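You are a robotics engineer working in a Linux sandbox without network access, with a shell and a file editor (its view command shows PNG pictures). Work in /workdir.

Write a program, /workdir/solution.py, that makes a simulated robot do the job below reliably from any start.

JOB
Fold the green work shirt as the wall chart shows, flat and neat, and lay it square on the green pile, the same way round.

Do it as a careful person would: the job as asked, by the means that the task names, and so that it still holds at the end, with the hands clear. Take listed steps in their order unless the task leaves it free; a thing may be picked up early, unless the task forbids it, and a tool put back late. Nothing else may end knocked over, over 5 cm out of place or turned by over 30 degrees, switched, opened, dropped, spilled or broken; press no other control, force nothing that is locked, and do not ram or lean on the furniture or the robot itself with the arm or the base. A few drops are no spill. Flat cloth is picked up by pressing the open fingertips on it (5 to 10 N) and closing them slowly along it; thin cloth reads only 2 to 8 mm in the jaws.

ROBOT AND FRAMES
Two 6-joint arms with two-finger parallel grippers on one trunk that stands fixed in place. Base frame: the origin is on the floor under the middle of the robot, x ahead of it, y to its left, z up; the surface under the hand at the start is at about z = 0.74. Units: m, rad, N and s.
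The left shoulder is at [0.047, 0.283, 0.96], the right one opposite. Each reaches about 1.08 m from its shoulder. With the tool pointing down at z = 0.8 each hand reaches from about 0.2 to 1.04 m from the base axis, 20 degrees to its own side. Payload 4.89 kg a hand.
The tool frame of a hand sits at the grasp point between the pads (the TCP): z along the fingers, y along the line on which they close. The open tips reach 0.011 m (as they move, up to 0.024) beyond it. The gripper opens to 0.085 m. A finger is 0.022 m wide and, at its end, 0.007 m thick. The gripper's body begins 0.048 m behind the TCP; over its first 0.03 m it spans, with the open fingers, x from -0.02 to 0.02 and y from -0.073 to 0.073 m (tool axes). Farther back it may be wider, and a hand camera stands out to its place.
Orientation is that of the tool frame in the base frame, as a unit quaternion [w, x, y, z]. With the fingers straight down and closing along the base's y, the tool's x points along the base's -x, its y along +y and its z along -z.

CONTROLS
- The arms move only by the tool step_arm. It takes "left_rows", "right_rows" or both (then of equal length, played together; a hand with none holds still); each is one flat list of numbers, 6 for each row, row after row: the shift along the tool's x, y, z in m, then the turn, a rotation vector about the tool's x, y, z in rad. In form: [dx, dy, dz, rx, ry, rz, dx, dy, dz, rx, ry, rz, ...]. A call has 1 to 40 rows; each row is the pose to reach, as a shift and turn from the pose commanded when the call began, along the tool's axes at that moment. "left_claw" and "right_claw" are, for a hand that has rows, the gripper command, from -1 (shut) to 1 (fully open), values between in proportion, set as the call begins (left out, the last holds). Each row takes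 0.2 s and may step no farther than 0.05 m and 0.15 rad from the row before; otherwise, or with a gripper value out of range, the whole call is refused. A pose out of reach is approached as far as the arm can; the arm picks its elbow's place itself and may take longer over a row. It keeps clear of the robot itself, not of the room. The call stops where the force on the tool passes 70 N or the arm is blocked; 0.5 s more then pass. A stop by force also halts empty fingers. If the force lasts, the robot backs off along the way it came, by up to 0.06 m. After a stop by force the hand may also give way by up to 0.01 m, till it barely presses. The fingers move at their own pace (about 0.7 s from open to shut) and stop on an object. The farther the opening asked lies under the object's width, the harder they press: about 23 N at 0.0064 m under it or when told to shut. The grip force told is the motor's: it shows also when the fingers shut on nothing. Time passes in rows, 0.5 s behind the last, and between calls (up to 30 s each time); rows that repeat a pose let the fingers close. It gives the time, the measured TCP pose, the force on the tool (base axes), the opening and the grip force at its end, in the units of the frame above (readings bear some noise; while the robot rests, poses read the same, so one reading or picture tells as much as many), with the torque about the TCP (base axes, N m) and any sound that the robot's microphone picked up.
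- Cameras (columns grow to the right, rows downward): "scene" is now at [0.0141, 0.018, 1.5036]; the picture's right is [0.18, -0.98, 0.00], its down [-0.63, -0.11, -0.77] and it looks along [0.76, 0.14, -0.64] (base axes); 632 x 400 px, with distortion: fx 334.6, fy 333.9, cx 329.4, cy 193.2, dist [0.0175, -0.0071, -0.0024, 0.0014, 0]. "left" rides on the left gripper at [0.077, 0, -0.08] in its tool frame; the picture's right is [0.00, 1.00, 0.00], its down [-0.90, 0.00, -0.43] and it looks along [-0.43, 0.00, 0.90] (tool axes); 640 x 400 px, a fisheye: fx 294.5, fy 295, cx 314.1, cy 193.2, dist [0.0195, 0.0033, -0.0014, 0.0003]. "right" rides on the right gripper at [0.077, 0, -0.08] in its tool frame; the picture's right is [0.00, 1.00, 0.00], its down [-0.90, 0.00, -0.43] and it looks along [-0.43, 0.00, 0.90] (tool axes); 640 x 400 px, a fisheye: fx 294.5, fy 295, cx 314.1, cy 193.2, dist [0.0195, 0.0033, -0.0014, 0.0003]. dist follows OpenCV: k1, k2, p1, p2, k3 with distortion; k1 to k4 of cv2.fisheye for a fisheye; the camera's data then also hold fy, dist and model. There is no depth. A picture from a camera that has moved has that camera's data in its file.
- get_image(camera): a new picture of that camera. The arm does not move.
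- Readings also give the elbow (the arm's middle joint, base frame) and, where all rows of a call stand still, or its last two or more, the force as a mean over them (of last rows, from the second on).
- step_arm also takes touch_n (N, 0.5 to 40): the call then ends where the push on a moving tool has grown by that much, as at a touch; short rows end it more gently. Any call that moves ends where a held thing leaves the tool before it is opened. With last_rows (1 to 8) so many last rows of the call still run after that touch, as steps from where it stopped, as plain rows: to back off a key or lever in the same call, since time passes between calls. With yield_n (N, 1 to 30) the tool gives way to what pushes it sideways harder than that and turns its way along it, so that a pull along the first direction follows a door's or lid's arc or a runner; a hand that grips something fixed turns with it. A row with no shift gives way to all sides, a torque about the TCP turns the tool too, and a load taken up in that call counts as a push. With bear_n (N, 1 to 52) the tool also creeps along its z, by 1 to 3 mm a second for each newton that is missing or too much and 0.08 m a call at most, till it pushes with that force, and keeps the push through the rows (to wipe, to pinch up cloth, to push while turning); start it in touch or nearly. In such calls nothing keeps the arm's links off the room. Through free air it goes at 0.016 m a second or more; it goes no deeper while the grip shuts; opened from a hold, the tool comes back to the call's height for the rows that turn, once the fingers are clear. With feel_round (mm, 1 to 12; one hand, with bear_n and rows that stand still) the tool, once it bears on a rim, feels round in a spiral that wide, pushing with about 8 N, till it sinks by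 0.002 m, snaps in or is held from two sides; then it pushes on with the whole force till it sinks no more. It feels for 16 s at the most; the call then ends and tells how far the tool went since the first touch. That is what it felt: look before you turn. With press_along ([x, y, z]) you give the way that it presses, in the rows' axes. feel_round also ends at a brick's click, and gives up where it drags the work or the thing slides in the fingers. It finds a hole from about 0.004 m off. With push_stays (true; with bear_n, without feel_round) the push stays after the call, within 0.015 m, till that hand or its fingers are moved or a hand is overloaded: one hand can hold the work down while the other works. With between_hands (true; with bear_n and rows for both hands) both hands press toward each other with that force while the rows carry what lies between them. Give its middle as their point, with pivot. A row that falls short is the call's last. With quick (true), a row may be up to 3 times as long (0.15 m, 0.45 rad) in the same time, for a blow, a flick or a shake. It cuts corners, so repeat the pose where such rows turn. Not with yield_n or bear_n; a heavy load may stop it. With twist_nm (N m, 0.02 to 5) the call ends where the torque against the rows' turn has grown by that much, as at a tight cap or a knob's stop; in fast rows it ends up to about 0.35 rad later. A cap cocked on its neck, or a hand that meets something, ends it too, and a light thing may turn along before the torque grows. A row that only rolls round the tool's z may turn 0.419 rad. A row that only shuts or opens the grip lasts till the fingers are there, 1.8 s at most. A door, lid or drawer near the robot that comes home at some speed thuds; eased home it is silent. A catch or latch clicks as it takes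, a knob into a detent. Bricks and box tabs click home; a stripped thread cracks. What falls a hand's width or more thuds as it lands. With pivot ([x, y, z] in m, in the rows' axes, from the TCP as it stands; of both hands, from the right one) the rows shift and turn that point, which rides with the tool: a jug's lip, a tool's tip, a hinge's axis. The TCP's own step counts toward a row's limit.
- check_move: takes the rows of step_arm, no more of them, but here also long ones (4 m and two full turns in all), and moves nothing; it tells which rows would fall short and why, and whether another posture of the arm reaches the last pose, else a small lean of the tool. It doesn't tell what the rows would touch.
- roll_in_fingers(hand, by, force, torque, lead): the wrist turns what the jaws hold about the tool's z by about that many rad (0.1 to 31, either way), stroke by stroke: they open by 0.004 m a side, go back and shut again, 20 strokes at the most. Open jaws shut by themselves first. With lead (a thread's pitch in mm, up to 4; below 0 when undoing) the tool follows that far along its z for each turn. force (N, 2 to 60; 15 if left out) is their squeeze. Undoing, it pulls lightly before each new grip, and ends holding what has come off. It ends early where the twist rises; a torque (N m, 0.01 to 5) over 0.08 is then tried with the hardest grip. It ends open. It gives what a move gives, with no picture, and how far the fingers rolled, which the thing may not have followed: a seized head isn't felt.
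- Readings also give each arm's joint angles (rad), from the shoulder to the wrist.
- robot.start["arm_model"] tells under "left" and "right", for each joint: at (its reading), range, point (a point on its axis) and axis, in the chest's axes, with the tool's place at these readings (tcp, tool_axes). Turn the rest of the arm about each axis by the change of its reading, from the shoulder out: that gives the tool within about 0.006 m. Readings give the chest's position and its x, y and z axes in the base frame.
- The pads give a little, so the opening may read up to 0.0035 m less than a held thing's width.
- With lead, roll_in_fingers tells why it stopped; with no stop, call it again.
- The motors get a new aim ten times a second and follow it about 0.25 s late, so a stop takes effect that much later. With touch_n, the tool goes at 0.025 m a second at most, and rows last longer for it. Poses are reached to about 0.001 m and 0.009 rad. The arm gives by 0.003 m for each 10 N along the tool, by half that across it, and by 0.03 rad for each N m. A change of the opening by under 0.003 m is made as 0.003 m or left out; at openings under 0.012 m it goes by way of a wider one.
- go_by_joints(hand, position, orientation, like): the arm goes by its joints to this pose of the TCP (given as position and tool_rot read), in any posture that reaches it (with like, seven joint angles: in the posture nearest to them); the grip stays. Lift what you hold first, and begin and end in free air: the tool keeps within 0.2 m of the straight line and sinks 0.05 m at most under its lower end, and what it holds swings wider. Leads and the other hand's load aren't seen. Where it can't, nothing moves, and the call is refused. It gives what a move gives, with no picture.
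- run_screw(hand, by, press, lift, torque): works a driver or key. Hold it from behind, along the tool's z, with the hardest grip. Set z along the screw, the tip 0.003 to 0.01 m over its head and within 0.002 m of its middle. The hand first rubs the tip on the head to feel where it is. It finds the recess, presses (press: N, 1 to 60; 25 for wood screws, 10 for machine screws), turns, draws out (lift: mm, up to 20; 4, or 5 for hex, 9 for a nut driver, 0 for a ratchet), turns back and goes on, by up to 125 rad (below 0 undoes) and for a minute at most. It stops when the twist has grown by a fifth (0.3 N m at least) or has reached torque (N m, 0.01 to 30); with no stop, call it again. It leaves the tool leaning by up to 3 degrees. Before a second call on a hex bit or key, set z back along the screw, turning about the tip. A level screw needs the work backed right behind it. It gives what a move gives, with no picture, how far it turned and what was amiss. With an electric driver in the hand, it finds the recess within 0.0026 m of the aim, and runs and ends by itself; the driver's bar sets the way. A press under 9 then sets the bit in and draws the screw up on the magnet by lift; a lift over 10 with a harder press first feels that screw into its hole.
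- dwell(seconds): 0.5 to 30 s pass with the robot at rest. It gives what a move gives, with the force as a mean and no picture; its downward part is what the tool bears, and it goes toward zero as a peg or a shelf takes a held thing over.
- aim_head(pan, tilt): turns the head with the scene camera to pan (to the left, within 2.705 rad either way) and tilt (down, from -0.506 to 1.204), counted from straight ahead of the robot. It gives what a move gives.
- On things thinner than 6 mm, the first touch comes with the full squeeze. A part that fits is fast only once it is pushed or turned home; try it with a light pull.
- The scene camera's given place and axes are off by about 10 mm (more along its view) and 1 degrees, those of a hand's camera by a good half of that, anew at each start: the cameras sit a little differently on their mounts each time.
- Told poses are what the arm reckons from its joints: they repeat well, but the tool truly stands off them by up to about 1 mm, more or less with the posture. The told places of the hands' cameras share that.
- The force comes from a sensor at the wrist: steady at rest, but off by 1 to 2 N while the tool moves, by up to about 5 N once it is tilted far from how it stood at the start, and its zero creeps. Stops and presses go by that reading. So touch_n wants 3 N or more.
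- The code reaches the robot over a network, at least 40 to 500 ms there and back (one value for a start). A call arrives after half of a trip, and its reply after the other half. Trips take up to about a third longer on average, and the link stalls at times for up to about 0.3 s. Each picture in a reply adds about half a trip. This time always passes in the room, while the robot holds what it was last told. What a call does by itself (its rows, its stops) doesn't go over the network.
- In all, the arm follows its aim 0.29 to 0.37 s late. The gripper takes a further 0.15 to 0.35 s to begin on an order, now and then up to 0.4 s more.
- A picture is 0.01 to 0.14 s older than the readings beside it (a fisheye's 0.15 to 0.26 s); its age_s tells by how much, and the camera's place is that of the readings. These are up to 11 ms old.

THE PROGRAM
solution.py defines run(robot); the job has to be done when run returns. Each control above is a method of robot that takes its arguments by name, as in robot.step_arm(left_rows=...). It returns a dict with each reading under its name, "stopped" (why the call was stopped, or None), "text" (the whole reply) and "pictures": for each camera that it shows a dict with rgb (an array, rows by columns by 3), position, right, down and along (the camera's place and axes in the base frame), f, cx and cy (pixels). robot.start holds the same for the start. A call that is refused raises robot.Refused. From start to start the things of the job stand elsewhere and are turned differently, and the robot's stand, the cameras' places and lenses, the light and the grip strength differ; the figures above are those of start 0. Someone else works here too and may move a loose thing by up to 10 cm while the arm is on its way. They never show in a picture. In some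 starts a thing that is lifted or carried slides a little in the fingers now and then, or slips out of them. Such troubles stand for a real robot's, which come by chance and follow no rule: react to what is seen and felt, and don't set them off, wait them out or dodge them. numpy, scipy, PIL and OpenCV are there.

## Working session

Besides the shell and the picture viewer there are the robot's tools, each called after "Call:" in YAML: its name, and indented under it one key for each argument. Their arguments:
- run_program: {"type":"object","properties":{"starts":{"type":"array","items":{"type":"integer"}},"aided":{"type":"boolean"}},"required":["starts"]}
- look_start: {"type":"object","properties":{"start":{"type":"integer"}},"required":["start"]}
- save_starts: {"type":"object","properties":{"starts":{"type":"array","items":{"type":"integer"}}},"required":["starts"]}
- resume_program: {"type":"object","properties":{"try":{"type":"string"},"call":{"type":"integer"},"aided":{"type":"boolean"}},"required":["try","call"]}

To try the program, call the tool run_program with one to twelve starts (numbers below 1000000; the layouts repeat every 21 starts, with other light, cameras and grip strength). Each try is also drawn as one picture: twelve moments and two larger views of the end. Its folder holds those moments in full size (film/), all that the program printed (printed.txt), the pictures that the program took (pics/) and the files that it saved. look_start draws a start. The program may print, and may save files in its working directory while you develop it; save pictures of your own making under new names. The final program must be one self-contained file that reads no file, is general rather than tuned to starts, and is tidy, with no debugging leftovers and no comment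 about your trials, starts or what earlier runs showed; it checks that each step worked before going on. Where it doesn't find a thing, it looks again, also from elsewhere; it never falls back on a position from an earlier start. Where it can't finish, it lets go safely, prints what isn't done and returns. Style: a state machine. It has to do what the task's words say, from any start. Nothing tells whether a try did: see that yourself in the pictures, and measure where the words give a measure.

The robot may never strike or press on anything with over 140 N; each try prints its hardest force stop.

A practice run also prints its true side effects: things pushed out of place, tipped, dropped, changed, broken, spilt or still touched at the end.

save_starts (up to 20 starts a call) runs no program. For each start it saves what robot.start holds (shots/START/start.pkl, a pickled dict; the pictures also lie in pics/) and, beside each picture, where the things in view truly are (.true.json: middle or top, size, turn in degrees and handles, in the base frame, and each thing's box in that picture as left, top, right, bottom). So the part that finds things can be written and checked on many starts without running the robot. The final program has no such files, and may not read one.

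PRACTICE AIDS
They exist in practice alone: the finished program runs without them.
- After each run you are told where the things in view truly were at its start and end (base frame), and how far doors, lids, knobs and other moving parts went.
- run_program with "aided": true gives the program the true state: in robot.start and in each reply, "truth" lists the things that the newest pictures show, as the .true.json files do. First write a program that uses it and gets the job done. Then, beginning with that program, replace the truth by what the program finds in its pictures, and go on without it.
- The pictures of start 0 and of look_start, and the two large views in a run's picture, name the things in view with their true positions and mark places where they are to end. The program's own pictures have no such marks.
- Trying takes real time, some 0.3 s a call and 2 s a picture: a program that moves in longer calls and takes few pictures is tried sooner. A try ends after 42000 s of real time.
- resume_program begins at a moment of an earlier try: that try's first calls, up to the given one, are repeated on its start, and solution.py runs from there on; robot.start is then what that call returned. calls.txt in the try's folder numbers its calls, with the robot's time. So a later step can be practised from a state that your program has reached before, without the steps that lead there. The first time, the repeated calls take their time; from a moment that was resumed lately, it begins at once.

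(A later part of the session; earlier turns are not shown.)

View /workdir/pics/a.png

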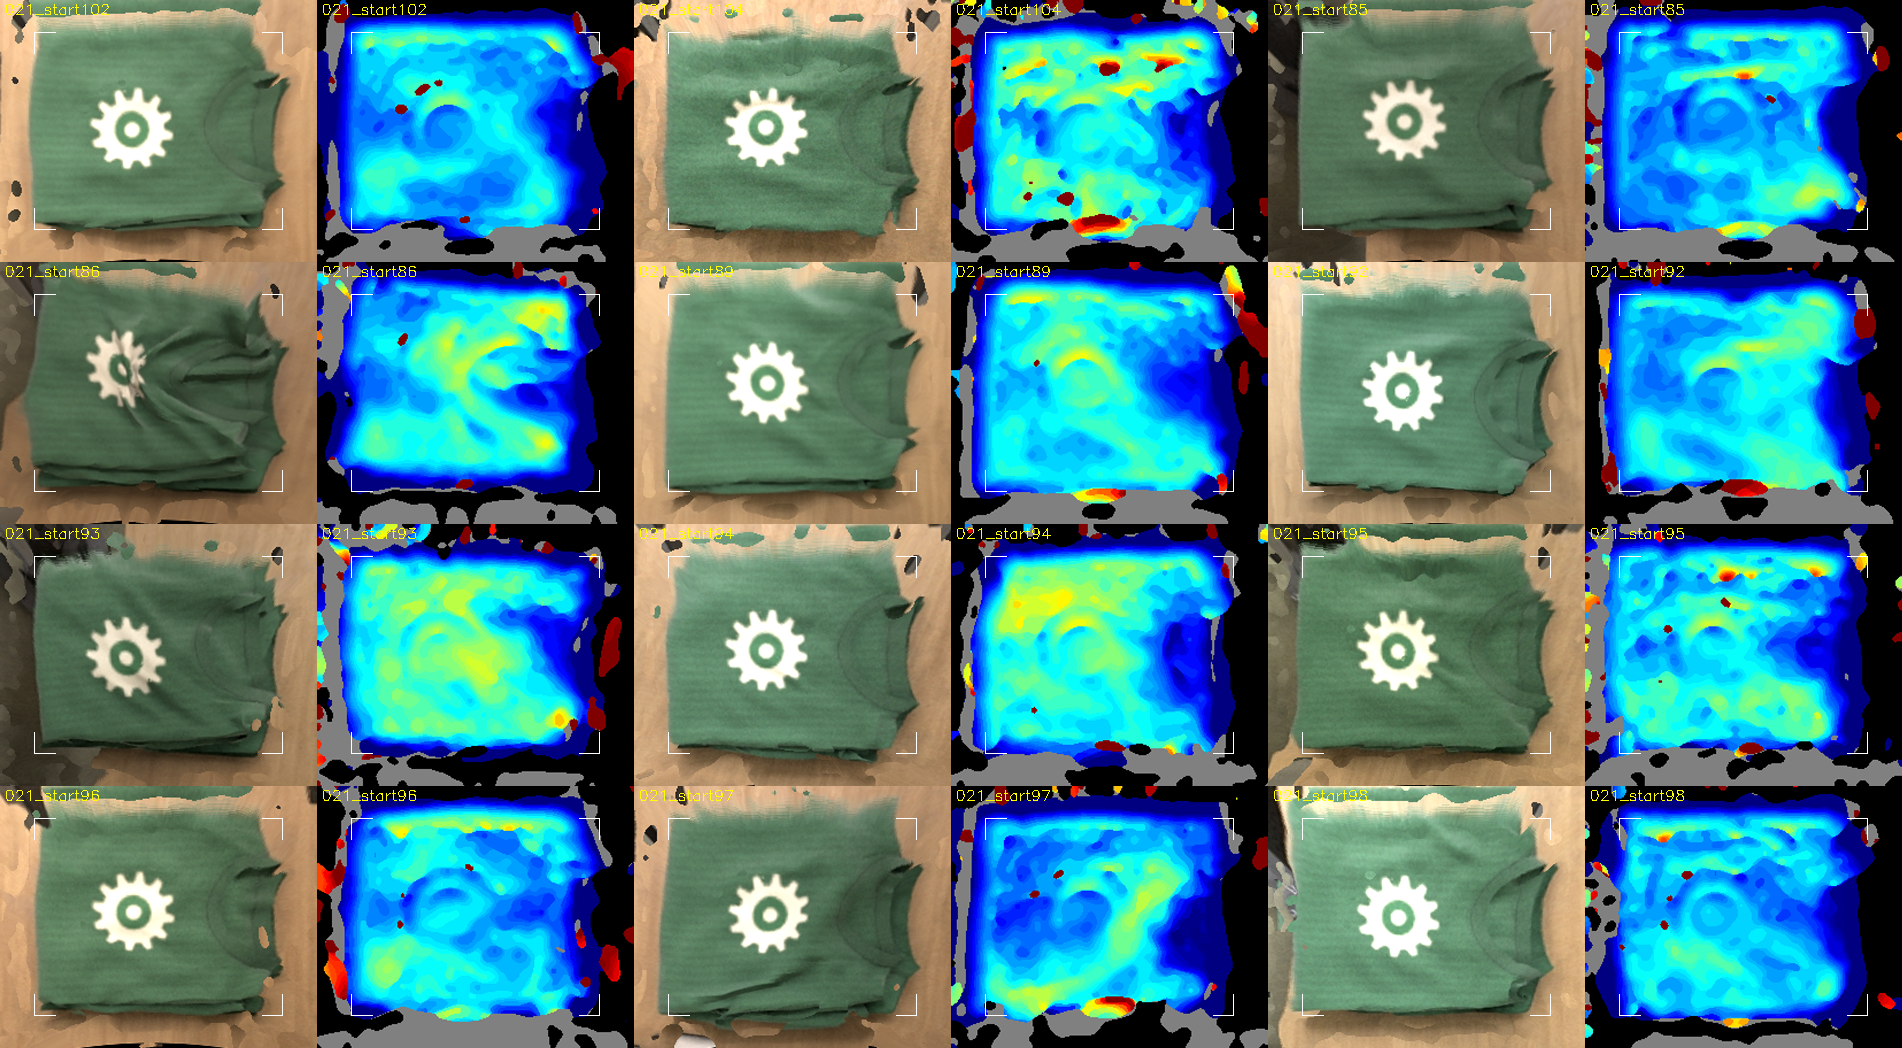

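```bash
cd /workdir/dev; python f3.py 021_start86 021_start93 021_start97 | cut -c1-250
```

```text
021_start86
   82 turn_o fold [-0.067  0.199] sh [0.271 0.018] neck [0.054 0.256] z-0.033 hem [0.028 0.142] mid 0.103 top 0.006  l [-0.027  0.307] z-0.007 F[ 1.1  2.9 14.6] w0.0083 r [0.192 0.245] z-0.010 F[0.5 1.  7.8] w0.0083
   83 turn_o fold [-0.017  0.229] sh [0.26  0.007] neck [0.102 0.481] z0.340 hem [0.079 0.184] mid 0.116 top 0.377  l [0.02  0.538] z0.368 F[ 0.7 -0.3 -1.1] w0.0076 r [0.229 0.459] z0.372 F[-0.7  1.1 -0.6] w0.0072
   84 turn_o fold [-0.036 -0.151] sh [-0.113  0.01 ] neck [-0.097  0.21 ] z0.341 hem [-0.093 -0.039] mid -0.073 top 0.378  l [-0.122  0.307] z0.368 F[-0.2 -0.8 -1.3] w0.0076 r [-0.017  0.109] z0.372 F[ 0.3  0.8 -1.1] w0.0072
   85 turn_o fold [-0.242 -0.288] sh [-0.271 -0.22 ] neck [-0.265  0.023] z0.328 hem [-0.229 -0.249] mid -0.246 top 0.345  l [-0.226  0.122] z0.325 F[-0.5 -2.9 -3.1] w0.0072 r [-0.252 -0.11 ] z0.340 F[ 0.2  1.5 -0.8] w0.0068
   86 turn_o fold [-0.051 -0.215] sh [-0.035 -0.191] neck [-0.08   0.022] z0.201 hem [-0.054 -0.058] mid -0.099 top 0.230  l [-0.046  0.124] z0.212 F[-1.2 -2.9 -1.6] w0.0072 r [-0.059 -0.115] z0.215 F[ 0.3  1.2 -1. ] w0.0068
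   87 turn_o fold [-0.178 -0.164] sh [0.104 0.121] neck [0.08  0.023] z0.052 hem [0.111 0.099] mid -0.029 top 0.072  l [0.11  0.126] z0.050 F[-2.3 -2.8 -0.5] w0.0072 r [ 0.107 -0.114] z0.050 F[ 0.2  0.7 -0.4] w0.0068
   88 draw_c fold [-0.178 -0.164] sh [0.129 0.144] neck [0.14  0.019] z0.026 hem [0.141 0.11 ] mid -0.027 top 0.050  l [0.161 0.19 ] z0.176 F[-1.1 -0.8  0. ] w0.0454 r [ 0.146 -0.134] z0.178 F[-0.4  0.3 -0.1] w0.0446
   93 draw_c fold [-0.178 -0.164] sh [0.129 0.144] neck [0.146 0.025] z0.012 hem [0.136 0.11 ] mid -0.027 top 0.050  r [0.144 0.02 ] z0.020 F[-0.7  0.3  6.3] w0.0706
   94 draw_c fold [-0.178 -0.163] sh [0.13  0.145] neck [0.154 0.011] z0.015 hem [0.149 0.111] mid -0.026 top 0.049  r [0.158 0.002] z0.019 F[-2.6  2.6  5.1] w0.0706
   95 smooth fold [-0.178 -0.163] sh [0.129 0.145] neck [0.152 0.014] z0.012 hem [0.149 0.11 ] mid -0.026 top 0.052  r [0.086 0.   ] z0.065 F[-0.5 -0.2 -0.6] w0.0457
   96 smooth fold [-0.179 -0.164] sh [0.131 0.146] neck [0.148 0.017] z0.005 hem [0.145 0.11 ] mid -0.030 top 0.050  r [-0.03   0.001] z0.039 F[ 0.9  0.  -0.2] w0.0457
   97 smooth fold [-0.179 -0.164] sh [0.131 0.146] neck [0.148 0.017] z0.005 hem [0.145 0.11 ] mid -0.030 top 0.051  r [-0.03  0.  ] z0.036 F[0.5 0.2 1.1] w0.0457
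   98 smooth fold [-0.179 -0.164] sh [0.131 0.146] neck [0.148 0.017] z0.004 hem [0.145 0.11 ] mid -0.029 top 0.046  r [-0.085  0.   ] z0.037 F[0.2 0.2 0.3] w0.0457
   99 smooth fold [-0.178 -0.164] sh [0.131 0.146] neck [0.148 0.017] z0.004 hem [0.145 0.11 ] mid -0.029 top 0.046  r [-0.085  0.   ] z0.035 F[0.7 0.1 0.1] w0.0457
   100 smooth fold [-0.178 -0.164] sh [0.131 0.146] neck [0.148 0.017] z0.004 hem [0.145 0.11 ] mid -0.029 top 0.046  r [-0.13  0.  ] z0.038 F[0.  0.1 0.3] w0.0457
   101 smooth fold [-0.178 -0.164] sh [0.131 0.146] neck [0.148 0.017] z0.004 hem [0.145 0.11 ] mid -0.029 top 0.046  r [-0.13  0.  ] z0.034 F[0.  0.5 0.8] w0.0457
   102 smooth fold [-0.177 -0.162] sh [0.131 0.146] neck [0.148 0.017] z0.005 hem [0.145 0.11 ] mid -0.029 top 0.046  l [-0.031  0.121] z0.034 F[-0.6 -2.9  3.1] w0.0457 r [-0.03 -0.11] z0.035 F[-0.4 -0.1  1.1] w0.0457
   103 smooth fold [-0.176 -0.162] sh [0.131 0.146] neck [0.148 0.017] z0.005 hem [0.145 0.11 ] mid -0.028 top 0.046  l [-0.031  0.12 ] z0.033 F[-1.7  0.1  5.9] w0.0457 r [-0.029 -0.11 ] z0.033 F[-0.5 -0.1  1.7] w0.0457
   104 smooth fold [-0.176 -0.162] sh [0.131 0.146] neck [0.148 0.017] z0.005 hem [0.145 0.11 ] mid -0.029 top 0.046  l [-0.094  0.138] z0.028 F[-1.1  2.4 13.2] w0.0457 r [-0.095 -0.118] z0.034 F[0.  0.1 0.4] w0.0457
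   105 smooth fold [-0.176 -0.162] sh [0.13  0.146] neck [0.148 0.017] z0.005 hem [0.145 0.11 ] mid -0.029 top 0.046  l [-0.094  0.138] z0.028 F[-1.5  1.4 12.7] w0.0457 r [-0.095 -0.118] z0.031 F[-0.3 -0.2  0.8] w0.0457
   106 smooth fold [-0.178 -0.163] sh [0.13  0.146] neck [0.148 0.017] z0.005 hem [0.145 0.11 ] mid -0.029 top 0.046  l [-0.12   0.108] z0.028 F[-0.6 -1.2 18.9] w0.0457 r [-0.12  -0.089] z0.035 F[ 0.2 -0.3  1.8] w0.0457
   107 smooth fold [-0.178 -0.163] sh [0.13  0.146] neck [0.148 0.017] z0.005 hem [0.145 0.11 ] mid -0.029 top 0.046  l [-0.12   0.108] z0.028 F[ 0.2 -0.8 18.3] w0.0454 r [-0.12  -0.088] z0.034 F[ 0.1 -0.4  3.4] w0.0457
   108 smooth fold [-0.178 -0.163] sh [0.131 0.146] neck [0.148 0.017] z0.005 hem [0.145 0.11 ] mid -0.029 top 0.046  l [-0.123  0.131] z0.054 F[-1.4 -2.7 -0.6] w0.0446 r [-0.124 -0.112] z0.073 F[-0.2  0.7 -0.3] w0.0457
   109 smooth fold [-0.178 -0.162] sh [0.13  0.146] neck [0.148 0.018] z0.005 hem [0.145 0.11 ] mid -0.029 top 0.046  l [-0.116  0.134] z0.034 F[ 1.3 -6.9 13. ] w0.0454 r [-0.125 -0.118] z0.035 F[-0.   0.3 -0.2] w0.0457
   110 smooth fold [-0.178 -0.162] sh [0.13  0.145] neck [0.148 0.018] z0.005 hem [0.145 0.11 ] mid -0.029 top 0.046  l [-0.115  0.133] z0.033 F[ 3.6 -3.9 13.9] w0.0457 r [-0.125 -0.118] z0.033 F[-0.1  0.1 -0.2] w0.0457
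021_start93
   93 turn_o fold [-0.011  0.221] sh [0.306 0.059] neck [0.11  0.214] z-0.037 hem [0.047 0.202] mid 0.154 top 0.003  l [0.015 0.259] z-0.019 F[-0.5 -0.5  6.2] w0.0736 r [0.227 0.212] z-0.019 F[-1.9 -0.5  7.6] w0.0736
   94 turn_o fold [-0.013  0.195] sh [0.302 0.054] neck [0.115 0.22 ] z-0.017 hem [0.053 0.198] mid 0.150 top 0.006  l [0.015 0.257] z-0.007 F[ 0.7 -0.6  8.6] w0.0056 r [0.229 0.212] z-0.009 F[-1.2  0.5 13.3] w0.0081
   95 turn_o fold [0.268 0.02 ] sh [0.279 0.023] neck [0.146 0.447] z0.360 hem [0.087 0.219] mid 0.154 top 0.384  l [0.05  0.494] z0.371 F[ 0.2  0.4 -0.5] w0.0052 r [0.254 0.427] z0.369 F[-0.2  0.5 -0.5] w0.0078
   96 turn_o fold [-0.009 -0.162] sh [-0.122  0.037] neck [-0.07   0.189] z0.364 hem [-0.094 -0.022] mid -0.061 top 0.386  l [-0.109  0.289] z0.369 F[-0.5  0.1 -1.1] w0.0052 r [-0.007  0.101] z0.369 F[-0.3  0.5 -0.9] w0.0078
   97 turn_o fold [-0.254 -0.173] sh [-0.206 -0.275] neck [-0.248  0.009] z0.333 hem [-0.216 -0.241] mid -0.235 top 0.349  l [-0.224  0.12 ] z0.327 F[-1.2 -3.2 -1.3] w0.0052 r [-0.251 -0.108] z0.338 F[ 0.1  1.7 -0.8] w0.0078
   98 turn_o fold [-0.051 -0.194] sh [-0.209 -0.047] neck [-0.064  0.009] z0.212 hem [-0.05  -0.058] mid -0.102 top 0.236  l [-0.046  0.122] z0.211 F[-1.  -2.4 -1.4] w0.0052 r [-0.055 -0.109] z0.215 F[-0.3  1.8  0.1] w0.0078
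   99 turn_o fold [-0.159 -0.177] sh [0.099 0.106] neck [0.092 0.01 ] z0.057 hem [0.101 0.055] mid -0.031 top 0.076  l [0.106 0.124] z0.048 F[-1.2 -3.4 -1.6] w0.0052 r [ 0.11 -0.11] z0.049 F[-0.6  2.3  0.8] w0.0078
   100 draw_c fold [-0.16  -0.179] sh [0.126 0.15 ] neck [0.129 0.013] z0.007 hem [0.15  0.053] mid -0.031 top 0.048  l [0.144 0.201] z0.175 F[ 0.4 -0.2 -0.9] w0.0451 r [ 0.141 -0.134] z0.177 F[ 0.   0.  -0.3] w0.0455
   105 draw_c fold [-0.16  -0.179] sh [0.126 0.15 ] neck [0.129 0.012] z0.007 hem [0.15  0.053] mid -0.031 top 0.048  r [0.129 0.013] z0.020 F[-1.2  1.   6. ] w0.0707
   106 draw_c fold [-0.159 -0.168] sh [0.174 0.159] neck [ 0.152 -0.001] z0.007 hem [0.165 0.058] mid -0.023 top 0.048  r [ 0.158 -0.003] z0.019 F[-3.5  1.6  3.9] w0.0707
   107 smooth fold [-0.159 -0.169] sh [0.129 0.16 ] neck [0.147 0.   ] z0.009 hem [0.16  0.057] mid -0.024 top 0.048  r [-0.029 -0.   ] z0.037 F[0.4 0.5 1.2] w0.0455
   108 smooth fold [-0.159 -0.168] sh [0.129 0.16 ] neck [0.147 0.   ] z0.009 hem [0.16  0.057] mid -0.024 top 0.048  r [-0.029 -0.   ] z0.035 F[0.  0.3 1.6] w0.0455
   109 smooth fold [-0.159 -0.169] sh [0.129 0.16 ] neck [0.147 0.   ] z0.009 hem [0.16  0.057] mid -0.024 top 0.048  r [-0.086 -0.   ] z0.038 F[-0.1 -0.1  1.1] w0.0455
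   110 smooth fold [-0.159 -0.169] sh [0.129 0.16 ] neck [0.147 0.   ] z0.009 hem [0.16  0.057] mid -0.024 top 0.048  r [-0.085  0.   ] z0.036 F[-0.1  0.2  2.2] w0.0455
   111 smooth fold [-0.159 -0.169] sh [0.129 0.16 ] neck [0.147 0.   ] z0.009 hem [0.16  0.057] mid -0.024 top 0.048  r [-0.13   0.001] z0.038 F[-0.4  0.5  0.5] w0.0455
   112 smooth fold [-0.159 -0.169] sh [0.129 0.16 ] neck [0.147 0.   ] z0.009 hem [0.16  0.057] mid -0.024 top 0.048  r [-0.13  0.  ] z0.036 F[-0.7  0.4  2.4] w0.0455
   113 smooth fold [-0.158 -0.166] sh [0.129 0.159] neck [0.147 0.   ] z0.008 hem [0.159 0.057] mid -0.023 top 0.047  l [-0.03   0.118] z0.034 F[-0.5 -0.1  0.9] w0.0451 r [-0.03  -0.111] z0.035 F[-0.4 -0.4  2.7] w0.0455
   114 smooth fold [-0.158 -0.165] sh [0.129 0.159] neck [0.147 0.   ] z0.008 hem [0.159 0.057] mid -0.022 top 0.046  l [-0.03   0.117] z0.032 F[-0.9  1.2  3. ] w0.0451 r [-0.03  -0.111] z0.034 F[ 0.4 -0.3  4.4] w0.0455
   115 smooth fold [-0.16  -0.166] sh [0.129 0.159] neck [0.146 0.001] z0.009 hem [0.158 0.057] mid -0.024 top 0.048  l [-0.094  0.135] z0.028 F[ 0.6 -0.3  2.3] w0.0451 r [-0.095 -0.117] z0.034 F[ 0.9 -0.5  2.6] w0.0455
   116 smooth fold [-0.161 -0.166] sh [0.129 0.159] neck [0.146 0.001] z0.010 hem [0.158 0.057] mid -0.024 top 0.048  l [-0.094  0.133] z0.028 F[-0.3  1.6  3.5] w0.0451 r [-0.095 -0.118] z0.033 F[ 0.8 -0.   4.1] w0.0455
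   117 smooth fold [-0.163 -0.172] sh [0.124 0.151] neck [0.14  0.002] z0.030 hem [0.152 0.051] mid -0.029 top 0.067  l [-0.122  0.108] z0.025 F[-1.5  0.3  5.1] w0.0455 r [-0.12  -0.089] z0.034 F[-1.7  0.3  2. ] w0.0451
   118 smooth fold [-0.164 -0.173] sh [0.121 0.148] neck [0.138 0.002] z0.037 hem [0.149 0.049] mid -0.031 top 0.074  l [-0.121  0.107] z0.024 F[-0.9  0.8  3.7] w0.0455 r [-0.12  -0.089] z0.032 F[-1.2  0.9  3.6] w0.0455
   119 smooth fold [-0.162 -0.17 ] sh [0.127 0.152] neck [0.142 0.005] z0.020 hem [0.155 0.054] mid -0.027 top 0.056  l [-0.125  0.137] z0.023 F[-1.1  0.2  2. ] w0.0451 r [-0.125 -0.118] z0.034 F[-0.3  0.1  2.3] w0.0451
   120 smooth fold [-0.163 -0.17 ] sh [0.125 0.15 ] neck [0.139 0.004] z0.027 hem [0.152 0.052] mid -0.029 top 0.062  l [-0.126  0.135] z0.021 F[-1.   1.4  1.7] w0.0451 r [-0.126 -0.118] z0.032 F[-1.1  0.2  2.8] w0.0451
021_start97
   73 turn_o fold [-0.176 -0.082] sh [0.098 0.171] neck [-0.046  0.261] z-0.022 hem [-0.071  0.083] mid 0.002 top 0.016  l [-0.129  0.301] z-0.009 F[2.1 0.6 6.5] w0.0076 r [0.087 0.244] z-0.008 F[-0.8  0.4  8.4] w0.0076
   74 turn_o fold [-0.113 -0.088] sh [0.15  0.178] neck [0.017 0.516] z0.355 hem [-0.023  0.149] mid 0.034 top 0.372  l [-0.071  0.557] z0.371 F[ 2.1 -0.8 -1.6] w0.0071 r [0.149 0.499] z0.370 F[-1.4  0.7 -0.5] w0.0071
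   75 turn_o fold [-0.096 -0.037] sh [-0.205 -0.18 ] neck [-0.14   0.207] z0.356 hem [-0.114 -0.062] mid -0.118 top 0.373  l [-0.166  0.296] z0.371 F[ 0.9 -0.1 -1.5] w0.0067 r [-0.063  0.104] z0.372 F[-0.4  0.1 -0.7] w0.0071
   76 turn_o fold [-0.238 -0.297] sh [-0.195 -0.288] neck [-0.264  0.025] z0.329 hem [-0.203 -0.252] mid -0.244 top 0.346  l [-0.242  0.127] z0.337 F[ 0.1 -1.   0.5] w0.0067 r [-0.25 -0.11] z0.342 F[-0.1  2.1 -0.6] w0.0067
   77 turn_o fold [-0.058 -0.22 ] sh [-0.211 -0.046] neck [-0.072  0.02 ] z0.200 hem [-0.016 -0.06 ] mid -0.105 top 0.216  l [-0.051  0.119] z0.214 F[-0.5 -1.6  0.1] w0.0063 r [-0.056 -0.109] z0.213 F[-0.3  2.2  0.3] w0.0067
   78 turn_o fold [-0.189 -0.167] sh [0.093 0.108] neck [0.086 0.022] z0.049 hem [0.124 0.096] mid -0.031 top 0.063  l [0.106 0.125] z0.050 F[-0.3 -2.2  1.9] w0.0067 r [ 0.107 -0.109] z0.048 F[-0.9  3.2  1.2] w0.0067
   79 draw_c fold [-0.189 -0.168] sh [0.104 0.147] neck [0.141 0.018] z0.002 hem [0.129 0.107] mid -0.030 top 0.056  l [0.148 0.187] z0.175 F[0.5 0.4 0.6] w0.0447 r [ 0.144 -0.129] z0.176 F[-0.7  0.4  0. ] w0.0447
   84 smooth fold [-0.188 -0.168] sh [0.103 0.147] neck [0.141 0.018] z0.002 hem [0.129 0.107] mid -0.030 top 0.057  r [-0.031 -0.   ] z0.038 F[-0.1  0.4  0.6] w0.0447
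   85 smooth fold [-0.188 -0.168] sh [0.103 0.147] neck [0.141 0.018] z0.002 hem [0.128 0.107] mid -0.030 top 0.058  r [-0.03 -0.  ] z0.035 F[-0.2  0.2  0.7] w0.0447
   86 smooth fold [-0.188 -0.168] sh [0.103 0.147] neck [0.141 0.018] z0.002 hem [0.129 0.107] mid -0.030 top 0.057  r [-0.085 -0.   ] z0.038 F[ 0.1 -0.1 -0.2] w0.0447
   87 smooth fold [-0.188 -0.168] sh [0.103 0.147] neck [0.141 0.018] z0.002 hem [0.129 0.107] mid -0.030 top 0.057  r [-0.085  0.001] z0.034 F[-0.4 -0.4  0.9] w0.0447
   88 smooth fold [-0.189 -0.168] sh [0.103 0.147] neck [0.141 0.018] z0.002 hem [0.129 0.107] mid -0.030 top 0.056  r [-0.131  0.   ] z0.039 F[-0.2  0.1  0.6] w0.0447
   89 smooth fold [-0.188 -0.168] sh [0.103 0.147] neck [0.141 0.018] z0.002 hem [0.129 0.107] mid -0.030 top 0.057  r [-0.13  0.  ] z0.035 F[-0.3  0.   0.2] w0.0447
   90 smooth fold [-0.187 -0.167] sh [0.104 0.147] neck [0.141 0.018] z0.002 hem [0.128 0.105] mid -0.030 top 0.051  l [-0.031  0.112] z0.035 F[ 0.5 -0.3  0.4] w0.0447 r [-0.03  -0.106] z0.035 F[-0.2 -0.7  2.2] w0.0447
   91 smooth fold [-0.186 -0.167] sh [0.104 0.146] neck [0.141 0.018] z0.002 hem [0.128 0.104] mid -0.030 top 0.051  l [-0.031  0.112] z0.033 F[0.9 0.2 2.3] w0.0447 r [-0.03  -0.106] z0.033 F[-0.3 -0.5  2.7] w0.0447
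   92 smooth fold [-0.188 -0.166] sh [0.101 0.147] neck [0.141 0.017] z0.002 hem [0.128 0.104] mid -0.031 top 0.038  l [-0.095  0.119] z0.035 F[ 1.1 -0.1  0.7] w0.0447 r [-0.095 -0.114] z0.035 F[ 0.3 -0.5  2.9] w0.0447
   93 smooth fold [-0.189 -0.165] sh [0.101 0.147] neck [0.141 0.017] z0.002 hem [0.128 0.104] mid -0.031 top 0.037  l [-0.095  0.119] z0.031 F[ 1.  -0.3  3. ] w0.0447 r [-0.095 -0.115] z0.033 F[0.3 0.1 4.8] w0.0447
   94 smooth fold [-0.189 -0.168] sh [0.101 0.147] neck [0.141 0.017] z0.002 hem [0.128 0.104] mid -0.031 top 0.036  l [-0.12   0.099] z0.033 F[1.5 0.4 4.3] w0.0447 r [-0.119 -0.088] z0.034 F[-0.1 -0.7  2. ] w0.0447
   95 smooth fold [-0.189 -0.165] sh [0.101 0.147] neck [0.141 0.017] z0.002 hem [0.128 0.104] mid -0.031 top 0.036  l [-0.12   0.099] z0.032 F[0.6 1.2 5.7] w0.0447 r [-0.12  -0.089] z0.033 F[0.  0.1 3.6] w0.0447
   96 smooth fold [-0.193 -0.169] sh [0.101 0.138] neck [0.14  0.017] z0.002 hem [0.127 0.103] mid -0.032 top 0.042  l [-0.125  0.127] z0.032 F[0.1 0.9 3.5] w0.0447 r [-0.125 -0.114] z0.036 F[-0.5  1.1  3.5] w0.0447
   97 smooth fold [-0.193 -0.169] sh [0.101 0.138] neck [0.14  0.016] z0.002 hem [0.127 0.103] mid -0.032 top 0.042  l [-0.125  0.126] z0.031 F[-0.   2.6  7. ] w0.0447 r [-0.125 -0.115] z0.034 F[-0.2  1.5  5.6] w0.0447
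```

```bash
cd /workdir/dev; grep -v "^     T {'name': 'green work" ../runs/021_start93/log.txt | sed -n '/===== measure_packet/,$p' | grep "=====\|folded green\|stopped=[^N]" | cut -c1-230; grep "folded green" ../runs/021_start93/log.txt | head -3 | cut -c1-200
```

```text
===== measure_packet 131.9
===== fetch_pile 138.2
===== measure_packet 152.6
     T {'name': 'folded green shirt', 'centre': [0.753, -0.547, 0.769], 'size': [0.286, 0.372, 0.02], 'yaw': -85.0, 'tilt': 0, 'foot_top_z': [0.76, 0.779]}
     T {'name': 'folded green shirt', 'centre': [0.769, -0.545, 0.749], 'size': [0.286, 0.372, 0.02], 'yaw': -87.0, 'tilt': 0, 'foot_top_z': [0.736, 0.762]}
===== fetch_pile 157.0
===== measure_packet 168.8
     T {'name': 'folded green shirt', 'centre': [0.522, -0.573, 0.769], 'size': [0.286, 0.372, 0.02], 'yaw': -83.0, 'tilt': 0, 'foot_top_z': [0.76, 0.779]}
     T {'name': 'folded green shirt', 'centre': [0.536, -0.569, 0.749], 'size': [0.286, 0.372, 0.02], 'yaw': -85.0, 'tilt': 0, 'foot_top_z': [0.736, 0.762]}
===== turn_over 171.2
===== draw_collar 192.9
===== smooth_chest 203.4
===== check 222.9
===== return_pile 236.2
#137 return_pile step_arm rows=5 {'right_claw': 1.0} t=249.4 wall=10844 stopped=stopped in row 3 (right hand): the held thing left the tool; the commanded pose is now the measured one
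     T {'name': 'folded green shirt', 'centre': [0.56, -0.814, 0.769], 'size': [0.286, 0.372, 0.02], 'yaw': -83.0, 'tilt': 0, 'foot_top_z': [0.76, 0.779]}
     T {'name': 'folded green shirt', 'centre': [0.575, -0.795, 0.749], 'size': [0.286, 0.372, 0.02], 'yaw': -86.0, 'tilt': 0, 'foot_top_z': [0.736, 0.762]}
===== return_pile 254.3
#146 return_pile step_arm rows=5 {'right_claw': 1.0} t=265.3 wall=10973 stopped=stopped in row 3 (right hand): the held thing left the tool; the commanded pose is now the measured one
     T {'name': 'folded green shirt', 'centre': [0.755, -0.778, 0.769], 'size': [0.286, 0.372, 0.02], 'yaw': -78.0, 'tilt': 0, 'foot_top_z': [0.76, 0.779]}
     T {'name': 'folded green shirt', 'centre': [0.742, -0.757, 0.749], 'size': [0.286, 0.372, 0.02], 'yaw': -82.0, 'tilt': 0, 'foot_top_z': [0.736, 0.762]}
===== return_pile 268.9
     T {'name': 'folded green shirt', 'centre': [0.753, -0.547, 0.769], 'size': [0.286, 0.372, 0.02], 'yaw': -85.0, 'tilt': 0, 'foot_top_z': [0.76, 0.779]}
     T {'name': 'folded green shirt', 'centre': [0.769, -0.545, 0.749], 'size': [0.286, 0.372, 0.02], 'yaw': -87.0, 'tilt': 0, 'foot_top_z': [0.736, 0.762]}
     T {'name': 'folded green shirt', 'centre': [0.522, -0.573, 0.769], 'size': [0.286, 0.372, 0.02], 'yaw': -83.0, 'tilt': 0, 'foot_top_z': [0.76, 0.779]}
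```

```bash
cd /workdir && ls && wc -l src/* && cat build.sh && ls runs | tail -30
```

```text
build.sh
built.py
dev
pics
runs
shots
sim
solution.py
src
start0
    0 src/extra.py
  168 src/s1_geom.py
  365 src/s2_vision.py
  284 src/s3_motion.py
  680 src/s4_states.py
  223 src/s9_debug.py
    2 src/variants.py
 1722 total
#!/bin/bash
# build.sh [debug [run state key=value...]|final]
cd /workdir; cat src/s1_geom.py src/s2_vision.py src/s3_motion.py src/s4_states.py > /workdir/built.py
if [ "$1" = debug ]; then shift; python dev/mkdebug.py "$@"; elif [ "$1" = final ]; then cp built.py solution.py; fi
018_start49
018_start50
018_start51
018_start54
018_start57
018_start58
018_start59
018_start61
018_start62
019_start63
019_start64
019_start65
019_start66
019_start68
019_start71
019_start72
019_start78
020_start0
021_start102
021_start104
021_start85
021_start86
021_start89
021_start92
021_start93
021_start94
021_start95
021_start96
021_start97
021_start98
```

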